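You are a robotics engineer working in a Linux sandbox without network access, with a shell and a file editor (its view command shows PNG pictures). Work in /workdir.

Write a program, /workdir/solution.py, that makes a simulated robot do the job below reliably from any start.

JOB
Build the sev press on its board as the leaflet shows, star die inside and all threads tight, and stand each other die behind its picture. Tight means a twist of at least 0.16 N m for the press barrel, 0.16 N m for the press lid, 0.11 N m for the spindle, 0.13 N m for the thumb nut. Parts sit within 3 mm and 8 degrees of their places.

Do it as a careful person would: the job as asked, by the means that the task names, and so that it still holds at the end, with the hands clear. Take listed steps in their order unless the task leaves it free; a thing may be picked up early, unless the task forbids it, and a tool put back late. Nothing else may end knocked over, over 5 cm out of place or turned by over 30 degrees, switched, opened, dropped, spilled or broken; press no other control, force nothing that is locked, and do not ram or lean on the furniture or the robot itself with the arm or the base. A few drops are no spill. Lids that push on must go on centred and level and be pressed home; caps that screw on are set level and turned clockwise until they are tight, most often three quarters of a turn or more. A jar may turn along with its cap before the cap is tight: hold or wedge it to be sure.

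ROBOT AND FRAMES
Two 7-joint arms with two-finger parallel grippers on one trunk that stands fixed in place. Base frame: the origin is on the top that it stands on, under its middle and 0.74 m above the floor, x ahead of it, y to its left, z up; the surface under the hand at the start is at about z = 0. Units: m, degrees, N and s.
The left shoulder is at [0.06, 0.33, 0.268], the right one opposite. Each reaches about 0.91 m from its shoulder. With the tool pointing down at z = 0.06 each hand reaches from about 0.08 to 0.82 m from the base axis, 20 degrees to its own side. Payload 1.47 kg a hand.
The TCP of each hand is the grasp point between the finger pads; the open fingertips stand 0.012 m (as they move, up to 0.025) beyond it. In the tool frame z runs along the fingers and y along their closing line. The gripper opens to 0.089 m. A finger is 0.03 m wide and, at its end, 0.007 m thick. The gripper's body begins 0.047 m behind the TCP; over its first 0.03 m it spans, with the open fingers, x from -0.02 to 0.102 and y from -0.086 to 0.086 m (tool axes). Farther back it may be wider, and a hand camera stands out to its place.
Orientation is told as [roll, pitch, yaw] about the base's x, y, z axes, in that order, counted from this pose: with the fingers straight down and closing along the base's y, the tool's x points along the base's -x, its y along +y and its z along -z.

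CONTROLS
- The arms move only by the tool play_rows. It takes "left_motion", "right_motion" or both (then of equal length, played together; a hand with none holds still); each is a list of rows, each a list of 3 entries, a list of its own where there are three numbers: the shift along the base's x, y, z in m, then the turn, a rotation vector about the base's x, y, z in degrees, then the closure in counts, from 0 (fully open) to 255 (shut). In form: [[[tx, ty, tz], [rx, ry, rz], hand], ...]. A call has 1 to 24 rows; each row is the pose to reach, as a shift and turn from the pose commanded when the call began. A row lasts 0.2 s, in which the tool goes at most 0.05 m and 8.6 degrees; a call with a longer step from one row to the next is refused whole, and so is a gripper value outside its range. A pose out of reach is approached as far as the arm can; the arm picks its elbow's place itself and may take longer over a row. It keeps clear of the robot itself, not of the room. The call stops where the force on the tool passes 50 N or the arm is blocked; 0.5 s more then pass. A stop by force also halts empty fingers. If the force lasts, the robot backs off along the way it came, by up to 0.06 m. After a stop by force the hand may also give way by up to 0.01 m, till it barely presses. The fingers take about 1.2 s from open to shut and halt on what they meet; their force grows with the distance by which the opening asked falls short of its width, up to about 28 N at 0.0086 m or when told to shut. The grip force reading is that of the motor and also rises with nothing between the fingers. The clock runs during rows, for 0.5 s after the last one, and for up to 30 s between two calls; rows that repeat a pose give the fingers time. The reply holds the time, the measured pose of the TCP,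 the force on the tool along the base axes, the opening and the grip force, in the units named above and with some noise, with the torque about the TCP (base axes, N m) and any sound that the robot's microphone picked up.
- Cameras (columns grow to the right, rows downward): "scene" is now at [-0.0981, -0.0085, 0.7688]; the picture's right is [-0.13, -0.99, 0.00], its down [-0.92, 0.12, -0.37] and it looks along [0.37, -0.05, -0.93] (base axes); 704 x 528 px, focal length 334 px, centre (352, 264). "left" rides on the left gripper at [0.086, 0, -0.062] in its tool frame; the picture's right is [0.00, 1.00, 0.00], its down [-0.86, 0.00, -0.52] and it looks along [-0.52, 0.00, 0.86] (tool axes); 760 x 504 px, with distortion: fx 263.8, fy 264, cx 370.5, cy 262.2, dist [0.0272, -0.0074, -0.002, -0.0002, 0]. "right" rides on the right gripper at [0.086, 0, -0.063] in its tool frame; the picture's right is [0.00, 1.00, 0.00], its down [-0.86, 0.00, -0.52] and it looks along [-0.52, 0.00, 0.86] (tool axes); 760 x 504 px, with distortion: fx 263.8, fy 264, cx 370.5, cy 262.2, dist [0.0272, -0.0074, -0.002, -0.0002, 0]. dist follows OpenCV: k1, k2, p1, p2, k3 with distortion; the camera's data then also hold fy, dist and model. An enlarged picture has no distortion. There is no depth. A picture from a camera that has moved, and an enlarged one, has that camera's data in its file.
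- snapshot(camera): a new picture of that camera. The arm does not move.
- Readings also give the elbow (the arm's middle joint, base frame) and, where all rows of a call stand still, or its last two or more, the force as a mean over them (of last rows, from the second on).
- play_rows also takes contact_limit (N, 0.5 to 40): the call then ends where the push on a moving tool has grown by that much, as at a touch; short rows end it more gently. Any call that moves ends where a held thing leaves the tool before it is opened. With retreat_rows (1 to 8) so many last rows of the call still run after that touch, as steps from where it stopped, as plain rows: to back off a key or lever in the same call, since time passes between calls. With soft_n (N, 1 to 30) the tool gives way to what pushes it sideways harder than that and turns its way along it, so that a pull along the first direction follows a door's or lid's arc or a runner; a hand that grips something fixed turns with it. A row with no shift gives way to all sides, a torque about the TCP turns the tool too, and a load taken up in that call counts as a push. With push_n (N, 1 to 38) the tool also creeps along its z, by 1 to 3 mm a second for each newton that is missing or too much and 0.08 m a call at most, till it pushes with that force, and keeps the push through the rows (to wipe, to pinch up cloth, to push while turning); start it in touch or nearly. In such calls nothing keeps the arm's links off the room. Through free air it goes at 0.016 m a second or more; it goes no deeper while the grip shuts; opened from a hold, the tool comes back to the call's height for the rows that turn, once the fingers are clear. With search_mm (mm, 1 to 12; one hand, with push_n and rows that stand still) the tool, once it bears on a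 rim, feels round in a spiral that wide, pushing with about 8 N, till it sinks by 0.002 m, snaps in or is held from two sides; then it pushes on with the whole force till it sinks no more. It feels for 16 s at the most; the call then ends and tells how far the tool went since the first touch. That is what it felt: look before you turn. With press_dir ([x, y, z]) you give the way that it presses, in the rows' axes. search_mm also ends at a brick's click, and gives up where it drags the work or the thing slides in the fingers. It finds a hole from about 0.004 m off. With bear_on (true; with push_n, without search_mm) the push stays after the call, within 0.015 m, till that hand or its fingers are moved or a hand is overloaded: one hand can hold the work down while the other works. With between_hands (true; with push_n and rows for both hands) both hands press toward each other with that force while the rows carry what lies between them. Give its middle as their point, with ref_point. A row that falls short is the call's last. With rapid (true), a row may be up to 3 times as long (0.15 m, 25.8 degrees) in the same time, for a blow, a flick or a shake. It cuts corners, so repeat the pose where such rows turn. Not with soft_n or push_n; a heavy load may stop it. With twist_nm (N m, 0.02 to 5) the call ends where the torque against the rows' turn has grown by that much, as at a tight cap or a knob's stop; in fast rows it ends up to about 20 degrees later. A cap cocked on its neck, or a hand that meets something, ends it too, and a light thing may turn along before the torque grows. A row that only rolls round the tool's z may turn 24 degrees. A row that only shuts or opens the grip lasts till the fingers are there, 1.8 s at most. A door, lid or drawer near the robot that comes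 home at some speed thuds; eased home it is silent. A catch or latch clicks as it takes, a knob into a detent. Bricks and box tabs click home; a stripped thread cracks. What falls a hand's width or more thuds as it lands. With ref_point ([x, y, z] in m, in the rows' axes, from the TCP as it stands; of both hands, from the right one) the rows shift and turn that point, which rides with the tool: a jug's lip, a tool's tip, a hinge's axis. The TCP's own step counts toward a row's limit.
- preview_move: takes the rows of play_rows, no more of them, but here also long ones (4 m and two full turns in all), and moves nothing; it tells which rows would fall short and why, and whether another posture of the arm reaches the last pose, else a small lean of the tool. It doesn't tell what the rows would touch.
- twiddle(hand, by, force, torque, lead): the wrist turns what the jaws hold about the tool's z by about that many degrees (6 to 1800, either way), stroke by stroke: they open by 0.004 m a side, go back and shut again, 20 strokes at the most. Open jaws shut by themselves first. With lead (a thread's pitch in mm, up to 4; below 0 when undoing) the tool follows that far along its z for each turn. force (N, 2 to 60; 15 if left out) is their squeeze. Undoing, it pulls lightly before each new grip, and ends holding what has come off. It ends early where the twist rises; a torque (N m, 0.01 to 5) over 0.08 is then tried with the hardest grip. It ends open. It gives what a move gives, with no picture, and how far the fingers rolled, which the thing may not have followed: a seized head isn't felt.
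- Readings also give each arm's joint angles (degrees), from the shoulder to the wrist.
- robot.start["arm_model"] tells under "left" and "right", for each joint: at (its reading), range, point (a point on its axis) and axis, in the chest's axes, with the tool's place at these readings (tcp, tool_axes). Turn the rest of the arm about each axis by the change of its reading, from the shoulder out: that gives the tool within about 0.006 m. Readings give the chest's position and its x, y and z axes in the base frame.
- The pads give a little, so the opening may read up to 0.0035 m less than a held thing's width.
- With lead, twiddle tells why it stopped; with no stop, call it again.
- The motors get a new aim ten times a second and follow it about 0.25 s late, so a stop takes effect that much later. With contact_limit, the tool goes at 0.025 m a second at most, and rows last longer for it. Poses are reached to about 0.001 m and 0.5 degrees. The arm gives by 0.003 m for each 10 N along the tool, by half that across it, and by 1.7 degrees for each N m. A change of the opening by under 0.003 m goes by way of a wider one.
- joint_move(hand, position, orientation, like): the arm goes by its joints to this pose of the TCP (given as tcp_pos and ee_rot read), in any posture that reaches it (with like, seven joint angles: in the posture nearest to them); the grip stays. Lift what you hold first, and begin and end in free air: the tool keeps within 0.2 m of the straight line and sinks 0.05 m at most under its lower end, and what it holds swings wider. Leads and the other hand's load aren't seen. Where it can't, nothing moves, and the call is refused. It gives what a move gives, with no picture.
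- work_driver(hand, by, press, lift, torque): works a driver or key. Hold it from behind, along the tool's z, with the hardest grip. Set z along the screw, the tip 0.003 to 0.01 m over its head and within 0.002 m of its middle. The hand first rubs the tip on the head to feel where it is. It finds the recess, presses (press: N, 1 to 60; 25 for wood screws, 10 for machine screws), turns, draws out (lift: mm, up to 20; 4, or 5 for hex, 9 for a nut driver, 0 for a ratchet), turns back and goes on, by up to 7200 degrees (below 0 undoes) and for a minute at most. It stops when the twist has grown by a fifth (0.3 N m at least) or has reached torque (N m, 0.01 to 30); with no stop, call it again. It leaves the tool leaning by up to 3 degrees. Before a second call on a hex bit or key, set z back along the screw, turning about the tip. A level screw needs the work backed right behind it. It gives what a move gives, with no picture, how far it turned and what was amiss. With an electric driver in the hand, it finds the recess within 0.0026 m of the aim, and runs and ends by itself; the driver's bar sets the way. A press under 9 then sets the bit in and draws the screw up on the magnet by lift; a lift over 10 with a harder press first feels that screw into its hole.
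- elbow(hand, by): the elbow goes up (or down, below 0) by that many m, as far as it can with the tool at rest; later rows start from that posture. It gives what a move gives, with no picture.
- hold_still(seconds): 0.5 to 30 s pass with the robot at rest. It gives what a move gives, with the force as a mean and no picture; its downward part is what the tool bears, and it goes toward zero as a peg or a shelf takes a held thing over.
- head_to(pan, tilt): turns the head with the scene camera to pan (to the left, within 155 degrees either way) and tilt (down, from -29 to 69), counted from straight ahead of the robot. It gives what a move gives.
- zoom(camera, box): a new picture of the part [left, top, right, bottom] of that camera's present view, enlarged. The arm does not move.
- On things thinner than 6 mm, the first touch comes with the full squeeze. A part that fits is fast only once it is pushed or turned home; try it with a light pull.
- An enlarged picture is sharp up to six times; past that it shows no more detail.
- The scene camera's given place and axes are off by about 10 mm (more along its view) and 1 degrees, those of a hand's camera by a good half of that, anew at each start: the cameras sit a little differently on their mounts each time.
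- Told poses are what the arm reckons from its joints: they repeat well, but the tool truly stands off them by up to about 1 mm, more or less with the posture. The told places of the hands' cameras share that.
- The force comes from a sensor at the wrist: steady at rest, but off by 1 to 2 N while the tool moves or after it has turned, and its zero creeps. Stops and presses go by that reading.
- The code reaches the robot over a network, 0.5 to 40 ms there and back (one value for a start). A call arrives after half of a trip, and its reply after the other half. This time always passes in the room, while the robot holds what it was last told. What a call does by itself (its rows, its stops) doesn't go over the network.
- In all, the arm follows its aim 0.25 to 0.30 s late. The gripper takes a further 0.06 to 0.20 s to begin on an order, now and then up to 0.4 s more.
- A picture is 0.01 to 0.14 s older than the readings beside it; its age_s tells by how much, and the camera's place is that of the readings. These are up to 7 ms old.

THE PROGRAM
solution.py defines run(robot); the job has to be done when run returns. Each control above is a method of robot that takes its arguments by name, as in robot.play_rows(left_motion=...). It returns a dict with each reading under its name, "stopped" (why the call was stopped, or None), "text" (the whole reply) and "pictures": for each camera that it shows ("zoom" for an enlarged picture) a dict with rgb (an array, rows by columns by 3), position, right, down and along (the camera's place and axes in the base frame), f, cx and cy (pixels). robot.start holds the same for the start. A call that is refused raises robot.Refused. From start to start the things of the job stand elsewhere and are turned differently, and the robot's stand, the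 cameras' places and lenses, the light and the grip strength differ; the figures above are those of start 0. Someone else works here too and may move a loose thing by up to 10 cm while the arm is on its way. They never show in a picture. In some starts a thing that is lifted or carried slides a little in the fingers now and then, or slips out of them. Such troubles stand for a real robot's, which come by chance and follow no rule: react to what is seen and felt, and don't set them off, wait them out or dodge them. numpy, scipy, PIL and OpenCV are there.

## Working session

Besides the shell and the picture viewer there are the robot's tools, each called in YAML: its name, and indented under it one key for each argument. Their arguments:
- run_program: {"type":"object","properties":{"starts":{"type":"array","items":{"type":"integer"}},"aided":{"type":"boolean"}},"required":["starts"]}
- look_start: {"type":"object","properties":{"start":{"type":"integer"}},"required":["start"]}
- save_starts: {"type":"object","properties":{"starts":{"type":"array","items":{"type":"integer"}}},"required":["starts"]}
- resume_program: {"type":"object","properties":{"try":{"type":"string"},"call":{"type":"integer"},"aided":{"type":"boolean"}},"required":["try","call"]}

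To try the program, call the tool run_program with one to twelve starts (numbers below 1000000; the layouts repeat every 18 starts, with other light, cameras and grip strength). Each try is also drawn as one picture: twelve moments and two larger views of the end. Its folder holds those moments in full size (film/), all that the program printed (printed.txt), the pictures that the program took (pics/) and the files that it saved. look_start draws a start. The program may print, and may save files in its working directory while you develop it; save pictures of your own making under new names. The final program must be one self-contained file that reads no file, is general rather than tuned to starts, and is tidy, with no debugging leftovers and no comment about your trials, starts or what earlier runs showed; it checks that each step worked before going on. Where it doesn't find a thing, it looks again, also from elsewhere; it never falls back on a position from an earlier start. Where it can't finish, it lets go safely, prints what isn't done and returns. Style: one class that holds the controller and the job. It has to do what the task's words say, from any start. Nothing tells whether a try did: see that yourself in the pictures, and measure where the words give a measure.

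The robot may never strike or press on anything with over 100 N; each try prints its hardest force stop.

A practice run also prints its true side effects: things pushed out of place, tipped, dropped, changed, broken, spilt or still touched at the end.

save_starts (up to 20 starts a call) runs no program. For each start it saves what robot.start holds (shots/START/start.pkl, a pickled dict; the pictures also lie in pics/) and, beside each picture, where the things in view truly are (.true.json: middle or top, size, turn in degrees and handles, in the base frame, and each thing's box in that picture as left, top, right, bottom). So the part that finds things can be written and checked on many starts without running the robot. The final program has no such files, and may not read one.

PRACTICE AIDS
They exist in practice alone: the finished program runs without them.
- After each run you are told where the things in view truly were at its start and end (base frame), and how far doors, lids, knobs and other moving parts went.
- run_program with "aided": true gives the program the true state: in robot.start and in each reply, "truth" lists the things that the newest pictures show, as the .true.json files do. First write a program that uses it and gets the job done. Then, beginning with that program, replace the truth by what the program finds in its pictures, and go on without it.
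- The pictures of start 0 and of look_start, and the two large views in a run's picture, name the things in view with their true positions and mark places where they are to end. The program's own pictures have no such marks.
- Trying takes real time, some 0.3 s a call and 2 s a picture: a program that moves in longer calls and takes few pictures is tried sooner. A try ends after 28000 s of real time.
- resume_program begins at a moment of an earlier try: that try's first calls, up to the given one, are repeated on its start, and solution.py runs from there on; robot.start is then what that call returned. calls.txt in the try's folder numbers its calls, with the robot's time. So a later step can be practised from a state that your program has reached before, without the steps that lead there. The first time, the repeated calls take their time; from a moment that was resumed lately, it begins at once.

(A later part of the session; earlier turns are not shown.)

```bash
cd /workdir; grep -h -A3 'hover die ring' runs/*_start17/out.txt runs/*_start35/out.txt | grep '#' | cut -c1-170 | tail -8; n=$(grep -n 'fit press barrel' runs/042_start68/out.txt | head -1 | cut -d: -f1); m=$(grep -n 'TROUBLE' runs/042_start68/out.txt | sed -n 2p | cut -d: -f1); sed -n "$n,$((m+4))p" runs/042_start68/out.txt | cut -c1-210 | grep -v '^ *[<>] \(check_hold\|is_in\)' | sed 's/ q\[.*//' | sed -n '8,100p'
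```

```text
  #156 t244.6 play_ l7  p[215.1, -72.8, 349.4] r[0.0, 0.2, 87.3] F[-0.3, 0.1, 0.2] Tz-0.01 w13.9/0.0 q[2, -19, 56, 106, 16, 84, -37]
  #157 t246.6 joint l  p[339.7, 460.2, 349.7] r[-0.1, 0.2, -154.8] F[0.0, 0.0, 1.0] Tz0.0 w13.9/0.1 q[-25, -33, 0, 127, 0, 86, 0]
  #158 t249.4 play_ r2  p[339.3, -460.5, 349.8] r[-0.2, 0.1, 154.9] F[-0.48, 0.49, -0.38] Tz0.01 w73.1/0.0 q[-24, -33, -1, 127, 0, 86, 0]
  #149 t224.0 play_ l7  p[215.5, -72.9, 349.7] r[0.1, 0.3, 87.1] F[0.3, 0.0, -0.1] Tz0.0 w14.1/0.1 q[1, -19, 57, 106, 16, 84, -38]
  #150 t225.9 joint l  p[339.1, 461.0, 349.4] r[0.3, 0.1, -155.0] F[-0.2, -0.2, -0.1] Tz-0.04 w14.1/0.1 q[-26, -33, 0, 127, 0, 86, 0]
  #151 t228.4 play_ r2  p[339.4, -460.0, 349.9] r[-0.1, -0.3, 155.2] F[1.43, 0.23, -0.13] Tz0.0 w73.7/0.1 q[-24, -33, -1, 126, 0, 86, 0]
  #276 t422.6 play_ l13  p[281.2, 384.9, 144.3] r[-0.2, -0.1, -159.0] F[0.16, 0.07, -0.49] Tz0.0 w67.5/0.1
    < hover [left (0.0 0.0 84.3 y30.0 t0.2,-0.1)]
    = measure v277 press barrel (282.6 385.9 0.0 y-8.9 t0.1,0.2) -> [(281.3 385.7 -0.2 y-12.4 t0.1,0.1) 0.9441]
  #278 t424.4 play_ l5  p[280.7, 384.9, 122.3] r[-0.2, -0.1, -162.4] F[0.01, -0.1, -0.36] Tz0.01 w67.5/0.0
    = measure v279 press barrel (281.3 385.7 -0.2 y-12.4 t0.1,0.1) -> [(281.3 385.5 -0.3 y-13.8 t0.1,0.1) 0.9301]
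  #280 t426.1 play_ l5  p[280.7, 385.1, 116.0] r[-0.2, -0.1, -163.7] F[-0.03, 0.12, -0.27] Tz0.01 w67.5/0.0
    > close_in left press barrel (0.0 0.0 84.3 y30.0 t0.2,-0.1) 52
  #281 t428.6 play_ l10 {'contact_limit': 6} p[280.8, 385.9, 84.0] r[0.4, 0.2, -164.1] F[0.05, -0.23, 0.34] Tz-0.01 w67.5/0.0
  #282 t430.2 play_ l2  p[281.0, 385.9, 84.1] r[0.4, 0.2, -164.1] F[0.11, -0.06, 0.37] Tz0.0 w52.2/27.4
   < seize [left (0.0 0.0 84.3 y30.0 t0.2,-0.1)]
   = measure v283 press barrel (281.3 385.5 -0.3 y-13.8 t0.1,0.1) -> [(281.5 385.7 -0.3 y-13.8 t0.1,0.0) 0.8531]
   > lift_off left press barrel (-0.5 -0.4 84.6 y29.6 t0.3,0.3)
  #284 t432.5 play_ l8  p[280.5, 385.5, 114.3] r[0.4, 0.3, -164.1] F[0.01, -0.27, -2.22] Tz-0.01 w52.2/27.3
    = measure v285 press barrel (280.9 385.6 29.6 y-13.8 t0.1,0.0) -> [(281.0 385.6 29.4 y-13.8 t-0.3,-0.1) 0.8462]
    TRUTH press barrel (281.0 385.4 29.8 y-13.7 t0.0,0.1) {'centre': [0.281, 0.386, 0.078], 'yaw': -96.0, 'tilt': 0, 'foot_top_z': [0.03, 0.125]}
  < take left
    TRUTH press barrel (281.0 385.4 29.8 y-13.7 t0.0,0.1) {'centre': [0.281, 0.386, 0.078], 'yaw': -96.0, 'tilt': 0, 'foot_top_z': [0.03, 0.125]}
 < fetch left
 > install left
  > bring left
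  #287 t437.8 play_ l22  p[252.9, -72.6, 145.9] r[0.2, 0.4, -172.2] F[0.16, -0.68, -2.46] Tz0.0 w52.2/27.3
   = measure v288 board (317.4 -63.4 0.2 y8.3 t0.0,0.0) -> [(316.9 -63.4 -0.2 y8.3 t0.0,0.0) 0.95]
  < bring (-0.0 -0.0 6.0 y-30.0 t-0.0,0.0)
  #289 t439.1 play_ l2  p[252.9, -72.7, 145.6] r[3.5, 3.5, -172.1] F[0.1, 0.0, -2.1] Tz-0.01 w52.2/27.3
  #290 t440.3 play_ l2  p[252.8, -72.6, 145.7] r[3.5, 4.0, -172.1] F[-0.16, 0.15, -0.53] Tz0.01 w57.7/0.6
  #291 t442.3 hold_ l {'seconds': 1.5} p[252.8, -72.6, 145.7] r[3.5, 4.0, -172.1] F[0.0, 0.17, 0.01] Tz0.0 w57.7/0.1
  #292 t443.9 play_ l2  p[253.0, -72.4, 145.9] r[3.4, 3.9, -172.1] F[0.14, 0.31, 0.19] Tz0.0 w51.4/27.2
  #293 t445.7 play_ l2  p[252.4, -72.8, 145.8] r[0.3, 0.4, -172.0] F[0.0, -0.1, -0.1] Tz-0.01 w51.4/27.5
SLIP press barrel seat z146
    TRUTH press barrel (253.1 -72.7 61.3 y-21.6 t-0.0,-0.0) {'centre': [0.253, -0.073, 0.109], 'yaw': -104.0, 'tilt': 0, 'foot_top_z': [0.062, 0.157]}
  > insert left (-0.0 -0.0 6.0 y-30.0 t-0.0,0.0)
   = measure v294 press barrel (253.1 -72.7 61.5 y-21.6 t-0.1,-0.1) -> [(251.7 -72.6 69.2 y-21.6 t-1.9,-0.3) 0.3274]
   = measure v295 die ring (252.8 -72.0 16.0 y8.4 t0.0,0.0) -> [(252.2 -72.4 15.9 y7.7 t0.0,0.0) 0.7778]
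  #296 t447.4 play_ l6 {'contact_limit': 5} p[253.0, -73.0, 139.1] r[0.3, 0.4, -172.5] F[-0.5, 1.1, 0.8] Tz0.0 w51.4/27.8
  #297 t448.3 play_ l18 {'contact_limit': 4} p[253.2, -73.1, 139.2] r[0.3, 0.4, -172.5] F[-0.6, 0.9, 0.5] Tz0.0 w51.4/27.6
    = measure v298 press barrel (253.6 -73.0 54.6 y-22.1 t-0.1,-0.0) -> [(254.9 -72.6 46.8 y-22.2 t-3.7,-0.5) 0.3916]
  #299 t465.5 play_ l3 {'push_n': 6, 'search_mm': 2.5, 'press_dir': [0, 0, -1]} p[253.0, -72.3, 138.4] r[0.8, 0.4, -173.6] F[-0.16, 1.26, 6.05] Tz0.04 w51.4/27.2
    = measure v300 press barrel (253.7 -73.0 54.0 y-23.3 t-0.1,0.4) -> [(255.0 -72.8 45.7 y-23.3 t-3.3,0.1) 0.4056]
  #301 t467.3 play_ l5  p[252.8, -69.7, 145.7] r[0.8, 0.5, -172.5] F[0.67, -2.0, -0.88] Tz0.01 w51.4/27.7
   = measure v302 press barrel (253.6 -70.3 61.2 y-22.1 t-0.2,0.4) -> [(252.9 -70.7 68.2 y-22.1 t-2.4,0.5) 0.3504]
   = measure v303 die ring (252.2 -72.4 15.9 y7.7 t0.0,0.0) -> [(250.4 -71.7 16.5 y8.0 t-0.0,0.0) 0.75]
  #304 t469.0 play_ l6 {'contact_limit': 5} p[252.0, -70.4, 139.2] r[0.6, 0.6, -172.5] F[0.3, -1.0, 0.8] Tz0.01 w51.4/27.1
  #305 t470.1 play_ l18 {'contact_limit': 4} p[252.5, -70.9, 138.8] r[0.7, 0.6, -172.5] F[0.1, -0.4, 0.0] Tz-0.03 w51.4/27.7
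    = measure v306 press barrel (253.4 -71.4 54.5 y-22.1 t-0.3,0.2) -> [(254.6 -71.2 46.7 y-22.1 t-3.4,-0.2) 0.4545]
  #307 t487.5 play_ l3 {'push_n': 6, 'search_mm': 2.5, 'press_dir': [0, 0, -1]} p[254.4, -70.5, 138.0] r[0.9, 0.4, -172.0] F[0.37, -1.56, 5.75] Tz-0.18 w51.1/26.1
    = measure v308 press barrel (255.2 -71.1 53.6 y-21.6 t-0.2,0.5) -> [(259.6 -70.7 42.7 y-21.7 t2.5,0.9) 0.1972]
  #309 t489.3 play_ l5  p[256.4, -67.4, 146.0] r[0.5, 0.7, -171.6] F[-0.12, 0.24, -0.38] Tz-0.01 w51.1/26.2
   = measure v310 press barrel (257.5 -67.6 61.4 y-21.3 t-0.3,0.1) -> [(257.9 -67.9 53.2 y-21.3 t-3.8,-0.3) 0.3566]
   = measure v311 die ring (250.4 -71.7 16.5 y8.0 t-0.0,0.0) -> [(250.3 -69.6 16.2 y8.3 t-0.0,0.0) 0.6792]
  #312 t490.7 play_ l6 {'contact_limit': 5} p[253.8, -68.4, 141.4] r[0.5, 0.6, -172.1] F[0.3, 0.0, 0.3] Tz0.01 w51.1/25.8
  #313 t492.4 play_ l19 {'contact_limit': 4} p[252.5, -69.3, 137.4] r[0.4, 0.5, -172.2] F[-0.6, -0.4, 0.1] Tz0.01 w51.1/26.0
    = measure v314 press barrel (253.0 -69.5 52.8 y-21.8 t-0.1,0.0) -> [(254.9 -69.2 45.1 y-21.8 t-4.1,-0.5) 0.3846]
  #315 t509.6 play_ l3 {'push_n': 6, 'search_mm': 2.5, 'press_dir': [0, 0, -1]} p[255.1, -69.4, 137.6] r[0.4, 0.0, -173.8] F[-1.33, 1.04, 5.75] Tz0.0 w50.8/25.5
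    = measure v316 press barrel (255.3 -69.6 52.9 y-23.4 t0.3,0.1) -> [(257.0 -69.1 45.0 y-23.5 t-3.6,-0.4) 0.3706]
  #317 t511.3 play_ l5  p[256.2, -68.9, 145.8] r[0.5, 0.4, -172.8] F[-0.05, 0.02, -0.38] Tz0.0 w50.8/25.1
TROUBLE press barrel LookupError("the press barrel doesn't go in")

CHECKPOINT 317 trouble real 1106
    TRUTH press barrel (256.9 -69.1 61.3 y-22.4 t-0.1,0.2) {'centre': [0.253, -0.07, 0.085], 'yaw': -94.0, 'tilt': 2, 'foot_top_z': [0.036, 0.134]}
> let_go
```

```bash
cd /workdir; n=$(grep -n 'fit press barrel' runs/042_start76/out.txt | head -1 | cut -d: -f1); sed -n "$((n+16)),$((n+42))p" runs/042_start76/out.txt | cut -c1-210 | sed 's/ q\[.*//'; echo; n=$(grep -n 'CHECKPOINT 317' runs/042_start68/out.txt | head -1 | cut -d: -f1); sed -n "$((n+1)),\$p" runs/042_start68/out.txt | cut -c1-190 | sed 's/ q\[.*//' | grep -v "play_ l3  p" | sed -n 1,12p;  n=$(grep -n 'CHECKPOINT 404' runs/042_start68/out.txt | head -1 | cut -d: -f1); sed -n "$((n-75)),$((n+2))p" runs/042_start68/out.txt | cut -c1-250 | sed 's/ q\[[^]]*\]//' | grep -v "play_ l3  p" 
```

```text
   < seize [left (0.0 0.0 84.3 y60.0 t-0.1,-0.0)]
   = measure v263 press barrel (267.2 340.5 0.0 y-5.6 t-0.0,-0.0) -> [(266.8 340.6 0.1 y-5.5 t-0.1,-0.4) 0.8623]
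   > lift_off left press barrel (-0.3 -0.3 84.0 y59.9 t-0.3,-0.0)
  #264 t390.8 play_ l8  p[267.1, 339.9, 114.4] r[0.0, 0.0, -125.6] F[-0.14, 0.26, -2.1] Tz0.0 w52.0/24.4
    = measure v265 press barrel (266.8 340.2 30.5 y-5.5 t-0.1,-0.3) -> [(267.9 341.6 37.3 y-5.5 t-1.3,-1.8) 0.4151]
    TRUTH press barrel (266.9 340.3 30.6 y-5.5 t-0.2,-0.3) {'centre': [0.268, 0.34, 0.059], 'yaw': 170.0, 'tilt': 0, 'foot_top_z': [0.011, 0.107]}
  < take left
    TRUTH press barrel (266.9 340.3 30.6 y-5.5 t-0.2,-0.3) {'centre': [0.268, 0.34, 0.059], 'yaw': 170.0, 'tilt': 0, 'foot_top_z': [0.011, 0.107]}
 < fetch left
 > install left
  > bring left
  #267 t394.3 play_ l14  p[314.2, 126.9, 144.6] r[-0.3, -0.5, -156.9] F[0.5, -0.16, -2.29] Tz0.0 w52.0/24.3
   = measure v268 board (305.5 64.5 0.3 y-96.7 t0.0,-0.0) -> [(304.9 65.6 0.1 y-96.4 t0.0,-0.0) 0.8541]
  < bring (-0.0 0.0 6.0 y-120.0 t-0.0,-0.0)
    TRUTH press barrel (313.3 127.6 60.8 y-36.8 t0.3,-0.2) {'centre': [0.315, 0.126, 0.089], 'yaw': 138.0, 'tilt': 1, 'foot_top_z': [0.042, 0.137]}
  > insert left (-0.0 0.0 6.0 y-120.0 t-0.0,-0.0)
   = measure v269 press barrel (313.2 127.5 60.9 y-36.8 t0.3,-0.2) -> [(316.5 128.9 51.2 y-36.8 t3.0,0.9) 0.3592]
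   = measure v270 die ring (312.3 129.5 16.0 y83.5 t0.0,-0.0) -> [(312.8 129.9 16.4 y83.5 t0.0,-0.0) 0.7931]
  #271 t396.6 play_ l6 {'contact_limit': 5} p[314.1, 129.7, 132.7] r[-0.1, 0.0, -156.9] F[0.2, -0.06, -2.29] Tz0.01 w52.0/24.1
   = measure v272 press barrel (313.7 130.7 49.0 y-36.8 t-0.2,-0.3) -> [(316.4 132.0 42.3 y-36.8 t-3.6,-1.9) 0.4056]
   = measure v273 die ring (312.8 129.9 16.4 y83.5 t0.0,-0.0) -> [(312.9 130.3 16.3 y83.5 t0.0,-0.0) 0.7679]
  #274 t397.8 play_ l5 {'contact_limit': 5} p[313.2, 129.5, 131.1] r[-0.2, -0.2, -156.9] F[-0.9, -0.2, -3.0] Tz0.01 w52.0/25.0
  #275 t398.9 play_ l14 {'contact_limit': 4} p[313.1, 130.0, 131.1] r[0.0, -0.3, -156.9] F[-0.4, 0.0, -2.7] Tz0.01 w52.0/24.6
   > is_in left (-0.0 0.0 6.0 y-120.0 t-0.0,-0.0)
    = measure v276 press barrel (312.5 130.5 47.4 y-36.7 t0.0,-0.0) -> [(314.7 131.2 37.5 y-36.8 t3.0,1.3) 0.3662]
   < is_in False
  #277 t416.2 play_ l3 {'push_n': 6, 'search_mm': 2.5, 'press_dir': [0, 0, -1]} p[312.6, 127.8, 130.5] r[-0.2, -0.4, -158.3] F[-1.54, 0.62, 3.97] Tz0.02 w51.6/24.8

    TRUTH press barrel (256.9 -69.1 61.3 y-22.4 t-0.1,0.2) {'centre': [0.253, -0.07, 0.085], 'yaw': -94.0, 'tilt': 2, 'foot_top_z': [0.036, 0.134]}
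> let_go
  #320 t514.4 play_ l8 {'contact_limit': 6} p[256.5, -68.6, 175.9] r[0.5, 0.3, -172.8] F[0.07, -0.26, -3.61] Tz0.0 w50.8/25.8
 > set_down left
  #322 t520.2 play_ l24  p[481.6, 360.4, 121.8] r[0.5, 0.8, 179.7] F[-0.08, 0.14, -2.44] Tz0.01 w50.8/25.9
  #323 t521.0 play_ l1  p[481.4, 360.3, 121.8] r[0.5, 0.8, 179.7] F[0.15, 0.45, -1.65] Tz0.01 w50.8/26.0
  #324 t522.0 play_ l11 {'contact_limit': 3} p[481.1, 360.2, 121.9] r[0.5, 0.7, 179.7] F[-0.3, -0.1, -2.2] Tz0.0 w50.8/25.9
  #325 t523.1 play_ l2  p[481.3, 360.3, 121.8] r[0.5, 0.7, 179.7] F[-0.12, 0.02, -0.35] Tz0.0 w62.6/0.0
  #326 t525.9 play_ l11  p[479.8, 360.9, 192.0] r[0.5, 0.7, 179.7] F[0.17, -0.05, 0.15] Tz0.01 w62.6/0.0
> fit press barrel
 > fetch press barrel
  > hunt press barrel
  > insert left (0.0 -0.0 6.0 y-0.0 t0.0,0.0)
   = measure v356 press barrel (249.9 -69.3 61.6 y8.1 t0.0,0.0) -> [(249.6 -69.2 61.5 y8.1 t0.2,-0.0) 0.7692]
   = measure v357 die ring (249.4 -66.5 16.2 y7.8 t0.0,0.0) -> [(247.4 -66.2 16.3 y8.0 t0.0,0.0) 0.1803]
  #358 t575.3 play_ l6 {'contact_limit': 5} p[249.7, -66.4, 131.5] r[0.1, -0.3, -171.9] F[0.33, -0.2, -3.61] Tz0.0 w51.1/27.9
   = measure v359 press barrel (249.6 -66.6 47.6 y8.1 t0.0,0.0) -> [(249.6 -66.6 47.6 y8.1 t0.1,-0.0) 0.7622]
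   = measure v360 die ring (249.4 -66.5 16.2 y7.8 t0.0,0.0) -> [(249.7 -66.5 15.8 y12.0 t0.0,0.0) 0.2623]
  #361 t577.2 play_ l5 {'contact_limit': 5} p[249.8, -65.9, 123.5] r[0.1, -0.3, -172.4] F[-0.08, -0.06, -3.41] Tz0.0 w51.1/28.6
  #362 t578.5 play_ l10 {'contact_limit': 4} p[249.9, -65.8, 119.8] r[0.1, -0.2, -172.5] F[0.1, 0.2, -3.3] Tz0.0 w51.1/27.4 stopped in row 4 (left hand): the force on the tool changed by as much as was asked; the comma
   > is_in left (0.0 -0.0 6.0 y-0.0 t0.0,0.0)
    = measure v363 press barrel (249.4 -66.1 35.9 y7.6 t0.0,0.0) -> [(249.5 -66.1 36.1 y7.6 t0.4,0.1) 0.7692]
   < is_in False
  #364 t595.9 play_ l3 {'push_n': 6, 'search_mm': 2.5, 'press_dir': [0, 0, -1]} p[250.5, -69.0, 118.4] r[0.2, -0.2, -172.9] F[0.16, 0.29, 2.2] Tz0.01 w50.8/27.6 the left tool went since the first touch: [0.0009, -0.002
   > is_in left (0.0 -0.0 6.0 y-0.0 t0.0,0.0)
    = measure v365 press barrel (250.3 -69.5 34.5 y7.2 t-0.1,0.2) -> [(245.3 -70.1 33.9 y7.2 t3.6,0.7) 0.6667]
    SLID press barrel [-5.   0.   0.6 -0.  -3.7 -0. ]
   < is_in False
  #366 t597.8 play_ l6  p[249.7, -67.0, 133.0] r[-0.3, -0.2, -173.9] F[0.03, 0.28, -3.93] Tz0.0 w50.8/27.4
   = measure v367 press barrel (244.1 -67.1 48.6 y6.2 t3.7,0.1) -> [(240.9 -67.6 49.8 y6.2 t7.8,0.7) 0.9296]
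    SLID press barrel [-3.3  0.2 -1.2 -0.2 -4.2 -0. ]
   = measure v368 die ring (249.4 -66.5 16.2 y7.8 t0.0,0.0) -> [(249.7 -68.7 16.2 y7.5 t0.0,0.0) 0.3731]
  #369 t599.5 play_ l4 {'contact_limit': 5} p[246.6, -67.3, 132.4] r[0.2, 7.8, -172.2] F[0.29, -0.11, -3.59] Tz-0.01 w50.8/27.2
   = measure v370 press barrel (249.5 -67.6 48.5 y7.8 t-0.1,0.3) -> [(249.5 -67.6 48.6 y7.8 t-0.1,0.3) 0.8944]
   = measure v371 die ring (249.4 -66.5 16.2 y7.8 t0.0,0.0) -> [(249.7 -67.6 16.1 y10.0 t0.0,0.0) 0.3793]
  #372 t601.4 play_ l5 {'contact_limit': 5} p[246.3, -66.8, 123.0] r[-0.3, 7.8, -172.2] F[-0.17, -0.02, -3.43] Tz0.01 w50.8/26.9
  #373 t602.8 play_ l10 {'contact_limit': 4} p[246.4, -66.1, 119.7] r[-0.4, 7.8, -172.2] F[-0.4, 0.2, -3.4] Tz0.01 w50.8/27.7 stopped in row 4 (left hand): the force on the tool changed by as much as was asked; the comm
   > is_in left (0.0 -0.0 6.0 y-0.0 t0.0,0.0)
    = measure v374 press barrel (249.3 -65.3 36.0 y7.9 t-0.0,-0.2) -> [(248.7 -65.4 36.0 y7.9 t0.5,-0.2) 0.9085]
    SLID press barrel [-0.6 -0.  -0.1  0.  -0.5  0. ]
   < is_in False
  #375 t620.1 play_ l3 {'push_n': 6, 'search_mm': 2.5, 'press_dir': [0, 0, -1]} p[248.8, -67.9, 117.3] r[0.3, 7.6, -174.5] F[0.36, -0.29, 2.12] Tz-0.05 w50.8/27.2 the left tool went since the first touch: [0.002, -0.001
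   > is_in left (0.0 -0.0 6.0 y-0.0 t0.0,0.0)
    = measure v376 press barrel (251.1 -68.0 33.4 y5.5 t0.5,0.4) -> [(246.3 -68.4 33.8 y5.4 t5.1,0.8) 0.6197]
    SLID press barrel [-4.7 -0.  -1.   0.  -4.5  0. ]
   < is_in False
  #377 t622.0 play_ l6  p[247.1, -67.3, 132.0] r[0.3, 7.6, -174.1] F[-0.03, 0.08, -3.73] Tz0.0 w50.8/27.0
   = measure v378 press barrel (244.7 -68.1 48.6 y5.9 t5.0,0.8) -> [(241.3 -68.6 49.3 y5.9 t8.0,1.2) 0.9007]
    SLID press barrel [-3.3  0.1 -1.1 -0.1 -2.9 -0. ]
   = measure v379 die ring (249.4 -66.5 16.2 y7.8 t0.0,0.0) -> [(250.5 -68.4 15.9 y7.5 t0.0,0.0) 0.303]
  #380 t623.7 play_ l4 {'contact_limit': 5} p[244.5, -67.0, 131.5] r[0.1, 15.6, -172.1] F[0.07, -0.07, -3.53] Tz0.0 w50.8/27.2
   = measure v381 press barrel (250.0 -66.8 48.7 y8.0 t0.1,0.3) -> [(249.8 -66.8 48.7 y8.0 t0.3,0.4) 0.8369]
   = measure v382 die ring (249.4 -66.5 16.2 y7.8 t0.0,0.0) -> [(247.8 -64.4 16.5 y10.1 t-0.0,0.0) 0.537]
  #383 t625.6 play_ l5 {'contact_limit': 5} p[243.5, -67.6, 121.5] r[-0.4, 15.6, -172.2] F[0.25, -0.03, -3.55] Tz0.0 w50.8/27.3
  #384 t627.1 play_ l10 {'contact_limit': 4} p[243.3, -66.9, 118.8] r[-0.5, 15.6, -172.2] F[-0.3, 0.1, -2.7] Tz-0.01 w50.8/27.6 stopped in row 5 (left hand): the force on the tool changed by as much as was asked; the co
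   > is_in left (0.0 -0.0 6.0 y-0.0 t0.0,0.0)
    = measure v385 press barrel (248.8 -65.8 35.7 y7.9 t0.1,-0.3) -> [(248.6 -65.9 35.8 y8.0 t0.4,-0.2) 0.8582]
   < is_in False
  #386 t634.5 play_ l3 {'push_n': 6, 'search_mm': 2.5, 'press_dir': [0, 0, -1]} p[246.0, -69.2, 110.6] r[0.1, 16.2, -172.9] F[-0.19, 0.8, 2.11] Tz-0.02 w50.8/27.2 the left tool went since the first touch: [0.0019, -0.00
   > is_in left (0.0 -0.0 6.0 y-0.0 t0.0,0.0)
   < is_in True
    height 5.5
  > screw left press barrel
  #387 t646.6 twidd l {'by': 1080, 'force': 20, 'torque': 0.08, 'lead': 2} p[246.9, -70.6, 112.3] r[-2.8, 15.7, 173.1] F[-0.03, 0.3, 0.34] Tz-0.02 w64.8/0.1 fingers rolled: 2.0 strokes: 2 stopped: the twist at the wrist 
  #388 t648.1 play_ l2  p[246.9, -70.6, 112.3] r[-2.8, 15.7, 173.1] F[0.11, 0.11, 0.26] Tz-0.02 w64.0/0.0
   = measure v389 board (316.0 -60.9 -0.2 y7.8 t0.0,0.0) -> [(316.0 -59.8 -0.4 y7.3 t0.0,0.0) 0.9719]
   = measure v390 press barrel (249.3 -64.8 27.9 y7.3 t0.0,0.0) -> [(249.7 -66.8 25.9 y7.4 t-0.3,-0.4) 0.5725]
  #391 t650.0 play_ l5 {'contact_limit': 6} p[248.4, -66.6, 112.3] r[0.1, 0.3, 173.4] F[-0.24, -0.01, 0.09] Tz0.01 w64.0/0.1
  #392 t724.2 twidd l {'by': 1080, 'force': 20, 'torque': 0.08, 'lead': 2} p[250.8, -68.3, 107.6] r[-0.3, -0.1, 70.6] F[0.17, -0.24, -0.03] Tz0.01 w64.4/0.2 fingers rolled: 1031.0 strokes: 8 stopped: the twist at the 
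  #393 t725.2 play_ l2  p[250.8, -68.3, 107.6] r[-0.3, -0.1, 70.6] F[0.06, -0.24, -0.02] Tz0.01 w64.4/0.0
   = measure v394 board (316.0 -59.8 -0.4 y7.3 t0.0,0.0) -> [(316.1 -60.1 0.1 y7.5 t0.0,0.0) 0.9005]
   = measure v395 press barrel (249.5 -65.3 22.6 y7.5 t0.0,0.0) -> [(251.6 -67.7 21.9 y7.4 t0.2,-0.0) 0.7874]
  #396 t726.9 play_ l4 {'contact_limit': 6} p[251.0, -67.4, 106.7] r[0.1, 0.1, 70.6] F[-0.08, 0.03, -0.08] Tz0.0 w64.4/0.1
  < screw True
  > tighten left press barrel
  #397 t728.8 play_ l2  p[251.2, -67.5, 106.8] r[0.1, 0.1, 70.6] F[0.0, -0.05, 0.07] Tz0.0 w52.2/27.7
  #401 t733.5 play_ l2  p[251.3, -67.7, 105.7] r[0.1, 0.1, 67.6] F[-0.24, 0.3, 0.51] Tz0.0 w63.7/0.1
  #402 t735.5 play_ l7  p[251.2, -68.0, 150.6] r[0.1, 0.1, 67.6] F[-0.06, 0.18, 0.06] Tz0.0 w63.7/0.1
  = measure v403 board (316.1 -60.1 0.1 y7.5 t0.0,0.0) -> [(316.0 -60.3 0.0 y7.5 t0.0,0.0) 0.9358]
  > sits left press barrel
   = measure v404 press barrel (249.4 -65.4 22.4 y7.5 t0.0,0.0) -> [(251.7 -67.6 20.4 y7.4 t0.3,0.5) 0.5591]
  < sits False
TROUBLE press barrel RuntimeError("the press barrel doesn't sit in its place")

CHECKPOINT 404 trouble real 1552
    TRUTH press barrel None {'centre': [0.251, -0.068, 0.07], 'yaw': -93.0, 'tilt': 0, 'foot_top_z': [0.022, 0.117]}
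Traceback (most recent call last):
```

```bash
cd /workdir; n=$(grep -n 'fit piston' runs/042_start74/out.txt | head -1 | cut -d: -f1); m=$(grep -n 'CHECKPOINT 505' runs/042_start74/out.txt | head -1 | cut -d: -f1); sed -n "$((n-14)),$((m+6))p" runs/042_start74/out.txt | cut -c1-250 | sed 's/ q\[[^]]*\]//' | grep -v "play_ l3  p"; tail -22 runs/042_start74/out.txt | cut -c1-200
```

```text
  #436 t769.8 play_ l2  p[334.9, 73.2, 106.4] r[-0.1, -0.2, 76.0] F[0.32, 0.06, 0.26] Tz0.0 w51.5/27.4
  #441 t775.6 play_ l2  p[335.1, 73.3, 105.0] r[0.0, -0.2, 71.6] F[-0.11, 0.29, 0.68] Tz-0.01 w63.4/0.1
  #442 t777.5 play_ l7  p[335.0, 73.1, 149.7] r[-0.1, -0.2, 71.6] F[0.14, 0.13, 0.06] Tz0.0 w63.4/0.1
  = measure v443 board (311.0 13.3 0.1 y-112.3 t0.0,-0.1) -> [(311.1 13.6 0.1 y-112.3 t0.0,-0.1) 0.9854]
  > sits left press barrel
   = measure v444 press barrel (335.5 74.0 21.9 y-82.4 t0.0,-0.1) -> [(335.9 73.7 22.5 y-82.4 t-0.0,-0.1) 0.9453]
  < sits True
    TRUTH press barrel (335.5 74.0 21.9 y-82.4 t0.0,-0.1) {'centre': [0.335, 0.073, 0.07], 'yaw': -22.0, 'tilt': 0, 'foot_top_z': [0.022, 0.117]}
    TRUTH board (311.1 13.6 0.1 y-112.3 t0.0,-0.1) {'centre': [0.311, 0.013, 0.012], 'yaw': -112.0, 'tilt': 0, 'foot_top_z': [0.0, 0.024]}
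CHECKPOINT 444 press barrel real 1276
> fit piston
 > fetch piston
  > take piston
   > seize piston [left right]
    > hover piston [left right]
  #446 t779.6 play_ l6  p[334.5, 74.1, 349.9] r[-0.2, -0.1, 71.6] F[0.2, 0.1, 0.2] Tz0.0 w63.4/0.1
  #447 t781.7 joint l  p[339.4, 460.7, 349.5] r[0.4, -0.1, -155.0] F[-0.6, -2.2, 0.3] Tz0.01 w63.4/0.0
  #448 t783.0 play_ r2  p[339.9, -460.0, 349.8] r[-0.2, 0.1, 155.1] F[0.79, -0.26, -0.28] Tz0.0 w39.6/0.1
  #449 preview right hand would fall short: row 4, 5, 6, 7 (row 4: the arm would meet the other arm; short by 0.025 m and 3.0 degrees; no clear p
  #450 preview right hand would fall short: row 4, 5, 6, 7 (row 4: the arm would meet the other arm; short by 0.014 m and 2.0 degrees; no clear p
  #451 preview right hand would fall short: row 4, 5, 6, 7 (row 4: the arm would meet the other arm; short by 0.011 m and 1.0 degrees; no clear p
  #452 preview right hand would fall short: row 5, 6, 7 (row 5: the arm would meet the other arm; short by 0.139 m and 0.0 degrees; no clear post
  #453 preview right hand would fall short: row 4, 5, 6, 7 (row 4: the arm would meet the robot's body; short by 0.03 m and 53.0 degrees; no clea
  #454 preview right hand would fall short: row 5, 6, 7 (row 5: the arm would meet the other arm; short by 0.124 m and 0.0 degrees; no clear post
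  #455 preview right hand would fall short: row 4, 5, 6, 7 (row 4: the arm would meet the other arm; short by 0.023 m and 39.0 degrees; no clear 
  #456 preview right hand would fall short: row 4, 5, 6, 7 (row 4: the arm would meet the other arm; short by 0.008 m and 0.0 degrees; no clear p
  #457 preview right hand would fall short: row 3, 4, 5, 6, 7 (row 3: the arm would meet the robot's body; short by 0.018 m and 31.0 degrees; no 
  #458 preview right hand would fall short: row 4, 5, 6, 7 (row 4: the arm would meet the other arm; short by 0.013 m and 1.0 degrees; no clear p
  #459 preview right hand would fall short: row 5, 6, 7, 8 (row 5: the arm would meet the other arm; short by 0.025 m and 3.0 degrees; no clear p
  #460 preview right hand would fall short: row 5, 6, 7, 8 (row 5: the arm would meet the other arm; short by 0.014 m and 2.0 degrees; no clear p
  #461 preview right hand would fall short: row 5, 6, 7, 8 (row 5: the arm would meet the other arm; short by 0.011 m and 1.0 degrees; no clear p
  #462 preview right hand would fall short: row 6, 7, 8 (row 6: the arm would meet the other arm; short by 0.139 m and 0.0 degrees; no clear post
  #463 preview right hand would fall short: row 5, 6, 7, 8 (row 5: the arm would meet the robot's body; short by 0.03 m and 53.0 degrees; no clea
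  #464 preview right hand would fall short: row 6, 7, 8 (row 6: the arm would meet the other arm; short by 0.125 m and 0.0 degrees; no clear post
  #465 preview right hand would fall short: row 5, 6, 7, 8 (row 5: the arm would meet the other arm; short by 0.023 m and 40.0 degrees; no clear 
  #466 preview right hand would fall short: row 5, 6, 7, 8 (row 5: the arm would meet the other arm; short by 0.008 m and 0.0 degrees; no clear p
  #467 preview right hand would fall short: row 4, 5, 6, 7, 8 (row 4: the arm would meet the robot's body; short by 0.019 m and 31.0 degrees; no 
  #468 preview right hand would fall short: row 5, 6, 7, 8 (row 5: the arm would meet the other arm; short by 0.013 m and 1.0 degrees; no clear p
  #469 t790.9 joint l  p[241.5, 95.3, 349.9] r[0.1, 0.0, 120.4] F[-0.2, -1.7, 0.3] Tz0.01 w63.4/0.1
  #470 t792.2 play_ l2  p[241.4, 95.3, 349.9] r[0.1, 0.0, 120.1] F[-0.53, -1.65, 0.32] Tz0.02 w39.3/0.0
  #472 t795.9 play_ l16  p[145.7, 219.0, 139.9] r[0.1, 0.0, 120.0] F[-0.36, -1.99, -0.11] Tz0.0 w39.3/0.1
    < hover [left (0.0 0.0 87.0 y-60.0 t0.0,-0.0)]
    = measure v473 piston (146.5 218.3 0.0 y0.1 t0.0,-0.0) -> [(147.5 216.0 -0.4 y0.1 t0.0,-0.0) 0.8718]
  #474 t797.5 play_ l5  p[146.7, 216.8, 103.1] r[0.1, 0.0, 120.0] F[-0.38, -1.85, 0.18] Tz0.0 w39.3/0.0
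    = measure v475 piston (147.5 216.0 -0.4 y0.1 t0.0,-0.0) -> [(147.6 216.2 -0.2 y0.1 t0.0,-0.0) 0.9573]
  #476 t798.9 play_ l4  p[146.7, 216.1, 98.4] r[0.1, 0.0, 120.0] F[-0.35, -1.71, 0.42] Tz0.0 w39.3/0.0
    > close_in left piston (0.0 0.0 87.0 y-60.0 t0.0,-0.0) 14
  #477 t800.6 play_ l6 {'contact_limit': 6} p[146.8, 215.8, 86.1] r[-0.4, 0.2, 120.0] F[0.13, -0.05, -0.09] Tz0.01 w39.3/0.0
  #478 t802.4 play_ l2  p[146.7, 215.8, 86.0] r[-0.3, 0.2, 120.0] F[0.16, 0.05, -0.09] Tz0.01 w13.9/28.3
   < seize [left (0.0 0.0 87.0 y-60.0 t0.0,-0.0)]
   = measure v479 piston (147.6 216.2 -0.2 y0.1 t0.0,-0.0) -> [(147.6 216.3 -0.2 y0.1 t-0.4,-0.2) 0.8974]
   > lift_off left piston (-0.5 0.2 86.5 y-60.1 t0.1,0.1)
  #480 t804.6 play_ l8  p[147.5, 216.1, 115.8] r[-0.4, 0.2, 120.0] F[-0.08, 0.03, -1.02] Tz0.0 w13.9/27.7
    = measure v481 piston (148.5 216.4 29.6 y0.1 t-0.4,-0.2) -> [(148.5 216.4 29.5 y0.1 t-0.5,-0.3) 0.8974]
    TRUTH piston (148.5 216.4 29.6 y0.1 t-0.5,-0.2) {'centre': [0.148, 0.216, 0.066], 'yaw': 174.0, 'tilt': 1, 'foot_top_z': [0.03, 0.103]}
  < take left
    TRUTH piston (148.5 216.4 29.6 y0.1 t-0.5,-0.2) {'centre': [0.148, 0.216, 0.066], 'yaw': 174.0, 'tilt': 1, 'foot_top_z': [0.03, 0.103]}
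 < fetch left
 > install left
  > bring left
  #483 t808.0 play_ l9  p[211.4, 132.5, 349.8] r[-0.4, 0.2, 120.0] F[0.0, 0.0, -1.1] Tz0.0 w13.9/27.5
  #484 t809.4 joint l  p[405.1, 102.8, 392.2] r[8.1, 42.5, 159.1] F[2.0, 0.2, -1.7] Tz-0.12 w13.9/27.6
  #485 t810.7 joint l  p[526.8, 151.2, 518.8] r[50.5, 66.8, -154.6] F[4.1, 1.5, -1.6] Tz-0.46 w13.9/28.0
  #486 t812.0 joint l  p[559.3, 257.3, 616.5] r[90.7, 73.7, -108.2] F[3.9, 2.9, -2.0] Tz-0.58 w13.9/27.7
  #487 t813.3 joint l  p[520.0, 127.9, 618.1] r[92.1, 74.0, -136.8] F[6.0, 2.4, -3.4] Tz-0.9 w13.9/28.1
  #488 t815.0 joint l  p[498.9, 233.7, 507.7] r[28.7, 50.9, 169.7] F[3.8, 0.8, -2.5] Tz-0.39 w13.9/28.0
  #489 t816.6 joint l  p[339.3, 460.5, 349.7] r[0.1, 0.2, -155.0] F[0.0, -0.7, -1.0] Tz0.01 w13.9/28.1
  #491 t822.0 play_ l24  p[335.9, 73.6, 228.4] r[0.1, -0.1, 127.3] F[0.11, -0.31, -1.32] Tz0.02 w13.9/27.8
  #492 t822.7 play_ l1  p[336.1, 73.5, 228.6] r[0.1, -0.1, 127.3] F[-0.13, -0.12, -1.04] Tz0.01 w13.9/28.1
   = measure v493 board (311.1 13.6 0.1 y-112.3 t0.0,-0.1) -> [(310.9 13.2 0.5 y-112.3 t0.0,-0.1) 0.982]
  < bring (0.0 0.0 -0.0 y90.0 t0.0,0.0)
    TRUTH piston (336.0 73.8 142.4 y7.4 t0.1,-0.1) {'centre': [0.335, 0.075, 0.179], 'yaw': -175.0, 'tilt': 3, 'foot_top_z': [0.141, 0.217]}
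  > insert left (0.0 0.0 -0.0 y90.0 t0.0,0.0)
   = measure v494 piston (335.7 74.0 142.4 y7.4 t0.2,-0.2) -> [(333.6 76.5 142.2 y7.5 t2.1,-2.5) 0.9487]
    SLID piston [-3.3  0.1  0.2 -0.1 -2.9 -0. ]
   = measure v495 press barrel (335.3 73.6 22.3 y-82.4 t0.0,-0.1) -> [(335.2 73.5 22.4 y-84.3 t0.0,-0.1) 0.8667]
  #496 t824.7 play_ l6 {'contact_limit': 5} p[334.6, 74.3, 215.6] r[-0.2, 2.9, 126.0] F[0.24, -0.18, -1.07] Tz-0.01 w13.9/27.9
   = measure v497 piston (335.5 74.1 129.2 y6.0 t-0.0,-0.4) -> [(335.5 74.1 129.2 y6.0 t-0.0,-0.4) 0.9145]
   = measure v498 press barrel (335.2 73.5 22.4 y-84.3 t0.0,-0.1) -> [(335.5 73.3 22.4 y-84.8 t0.0,-0.1) 0.869]
  #499 t826.5 play_ l5 {'contact_limit': 5} p[334.8, 73.5, 207.1] r[0.1, 3.2, 125.2] F[0.04, 0.2, -1.17] Tz0.01 w13.9/27.6
  #500 t831.8 play_ l24 {'contact_limit': 4} p[334.3, 74.5, 159.4] r[0.1, 3.2, 125.2] F[-0.1, 0.1, -0.9] Tz0.0 w13.9/27.9
  #501 t836.3 play_ l20 {'contact_limit': 4} p[334.2, 74.9, 126.5] r[-0.1, 2.9, 125.2] F[0.06, -0.74, -0.84] Tz0.0 w13.9/28.3
   > is_in left (0.0 0.0 -0.0 y90.0 t0.0,0.0)
   < is_in True
    height 17.7
  #502 t837.4 play_ l2  p[334.2, 74.8, 126.3] r[-0.2, 3.0, 125.2] F[-0.29, -0.51, -0.44] Tz0.0 w14.5/0.0
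  #503 t839.4 play_ l7  p[334.4, 74.6, 169.8] r[-0.1, 2.8, 125.2] F[0.14, -0.2, -4.45] Tz0.0 w15.2/0.1
  = measure v504 board (310.9 13.2 0.5 y-112.3 t0.0,-0.1) -> [(311.1 13.0 0.2 y-112.3 t0.0,-0.1) 0.9952]
  > sits left piston
   = measure v505 piston (335.6 73.2 22.1 y5.3 t0.0,-0.1) -> [(335.4 73.1 24.1 y5.3 t-0.7,-0.5) 0.1087]
  < sits False
TROUBLE piston LookupError("the piston doesn't sit in its place")

CHECKPOINT 505 trouble real 1392
    TRUTH piston None {'centre': [0.335, 0.074, 0.12], 'yaw': -176.0, 'tilt': 0, 'foot_top_z': [0.083, 0.156]}
> let_go
  #508 t845.9 play_ l2  p[333.9, 75.0, 168.3] r[-0.1, 2.8, 125.2] F[0.12, -0.16, -4.44] Tz0.0 w19.1/0.0
  #509 t847.4 play_ l5  p[332.5, 77.3, 229.9] r[-0.1, 2.8, 125.2] F[-0.25, -0.1, -4.22] Tz0.0 w19.1/0.1
> fit piston
 > fetch piston
 < sits True
< inspect []
PRINT Not fitted: piston, press lid, spindle, cross handle, thumb nut.
    TRUTH press board None {'centre': [0.317, 0.009, 0.012], 'yaw': -108.0, 'tilt': 0, 'foot_top_z': [0.0, 0.024]}
    TRUTH die ring (337.1 70.8 15.7 y-48.0 t0.1,-0.1) {'centre': [0.587, 0.314, 0.03], 'yaw': 90.0, 'tilt': 92, 'foot_top_z': [0.0, 0.06]}
    TRUTH fine die (347.8 -27.5 35.2 y72.1 t72.1,-17.9) {'centre': [0.347, -0.028, 0.035], 'yaw': -108.0, 'tilt': 0, 'foot_top_z': [0.01, 0.06]}
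    TRUTH coarse die (327.3 -91.3 35.1 y72.1 t72.1,-17.9) {'centre': [0.326, -0.091, 0.035], 'yaw': -108.0, 'tilt': 0, 'foot_top_z': [0.01, 0.061]}
    TRUTH ribbon die (293.6 -10.1 35.2 y-107.9 t-72.1,17.9) {'centre': [0.293, -0.009, 0.035], 'yaw': -108.0, 'tilt': 176, 'foot_top_z': [0.008, 0.063]}
    TRUTH three hole die (273.0 -73.8 35.2 y72.1 t72.1,-17.9) {'centre': [0.274, -0.074, 0.035], 'yaw': -108.0, 'tilt': 6, 'foot_top_z': [0.01, 0.061]}
    TRUTH star die (337.1 70.8 20.2 y-48.0 t0.1,-0.1) {'centre': [0.592, 0.314, 0.029], 'yaw': -86.0, 'tilt': 92, 'foot_top_z': [-0.006, 0.064]}
    TRUTH piston None {'centre': [0.538, 0.314, 0.02], 'yaw': 115.0, 'tilt': 106, 'foot_top_z': [-0.019, 0.059]}
    TRUTH cross handle (322.8 195.5 0.0 y2.4 t-0.1,0.0) {'centre': [0.324, 0.194, 0.008], 'yaw': 3.0, 'tilt': 0, 'foot_top_z': [0.0, 0.016]}
    TRUTH press barrel (337.2 70.5 21.8 y-80.3 t0.0,-0.1) {'centre': [0.543, 0.314, 0.028], 'yaw': -41.0, 'tilt': 92, 'foot_top_z': [-0.001, 0.057]}
    TRUTH press lid (497.9 40.3 0.0 y-10.1 t0.1,-0.0) {'centre': [0.497, 0.04, 0.014], 'yaw': 83.0, 'tilt': 0, 'foot_top_z': [0.0, 0.028]}
    TRUTH spindle (341.4 -369.8 12.6 y-92.9 t0.1,-0.1) {'centre': [0.341, -0.369, 0.062], 'yaw': -93.0, 'tilt': 0, 'foot_top_z': [0.012, 0.112]}
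    TRUTH thumb nut (257.0 252.6 0.0 y-13.5 t-0.0,0.0) {'centre': [0.257, 0.253, 0.01], 'yaw': 160.0, 'tilt': 0, 'foot_top_z': [0.0, 0.02]}
    TRUTH die holder (313.7 -227.7 0.1 y23.9 t0.0,-0.0) {'centre': [0.313, -0.227, 0.009], 'yaw': -66.0, 'tilt': 0, 'foot_top_z': [0.0, 0.018]}
    TRUTH parts holder (301.5 -367.8 0.7 y-92.9 t0.1,-0.1) {'centre': [0.301, -0.367, 0.02], 'yaw': -93.0, 'tilt': 0, 'foot_top_z': [0.0, 0.04]}
    TRUTH sev press leaflet None {'centre': [0.658, 0.003, 0.133], 'yaw': -94.0, 'tilt': 0, 'foot_top_z': [0.0, 0.265]}
    TRUTH post holder None {'centre': [0.388, 0.89, 0.02], 'yaw': -90.0, 'tilt': 0, 'foot_top_z': [0.0, 0.04]}
    TRUTH idli plate None {'centre': [0.383, -0.935, 0.019], 'yaw': -10.0, 'tilt': 0, 'foot_top_z': [0.0, 0.038]}
real 2554
```

```bash
cd /workdir; ls runs/042_start74 | grep -v cp_ ; grep -rl "dropped" runs --include=*.txt --include=*.json | grep -v out.txt | head; grep -h -A6 'is_in left (0.0 0.0 -0.0\|is_in right (0.0 0.0 -0.0' runs/0[2-4]*/out.txt | grep -c .; for f in runs/0[2-4]*/out.txt; do awk '/> (fit|install) piston/{p=1} p&&/height/{getline a; getline b; print FILENAME, a, b; p=0}' $f; done | sed 's/ q\[[^]]*\]//g' | awk '{printf "%s ", $1; for(i=1;i<=NF;i++) if($i ~ /^w[0-9]/) printf "%s ", $i; print ""}' | sed 's/runs.//; s/.out.txt//' | tr '\n' ';'
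```

```text
calls.txt
film
film.png
out.txt
pics
printed.txt
solution.py
v
7
020_start5 w16.0/0.1 ;024_start1 w15.8/0.0 ;024_start11 w16.5/0.0 ;024_start14 w15.8/0.1 ;024_start2 w15.9/0.1 ;027_start12 w15.9/0.0 w16.6/0.2 ;027_start15 w16.5/0.1 w17.2/0.1 ;027_start17 w15.9/0.0 w16.8/0.1 ;027_start4 w16.4/0.0 w17.2/0.2 ;027_start9 w15.9/0.0 w17.1/0.0 ;028_start18 w16.1/0.0 w16.9/0.0 ;028_start21 w15.9/0.0 w17.2/0.1 ;028_start22 w16.0/0.0 w16.7/0.0 ;028_start23 w16.4/0.0 w17.1/0.0 ;028_start24 w15.9/0.1 w17.2/0.0 ;028_start25 w16.5/0.1 w17.3/0.1 ;028_start26 w16.1/0.1 w16.7/0.2 ;028_start28 w16.0/0.1 w17.3/0.2 ;028_start31 w16.3/0.0 w17.3/0.1 ;028_start34 w16.3/0.1 w17.3/0.1 ;028_start35 w16.3/0.1 w17.1/0.0 ;033_start55 w16.4/0.1 w17.2/0.0 ;033_start57 w16.0/0.1 w16.7/0.0 ;033_start59 w16.1/0.1 w17.2/0.0 ;033_start64 w15.9/0.0 w16.8/0.1 ;033_start65 w16.4/0.1 w17.0/0.1 ;042_start66 w16.1/0.0 w17.3/0.1 ;042_start69 w16.3/0.0 w17.3/0.0 ;042_start72 w16.0/0.1 w17.2/0.1 ;042_start73 w73.8/0.0 ;042_start74 w14.5/0.0 w15.2/0.1 ;042_start75 w15.9/0.0 w16.7/0.0 ;042_start76 w74.0/0.1 ;042_start77 w16.3/0.2 w17.2/0.1 ;
```

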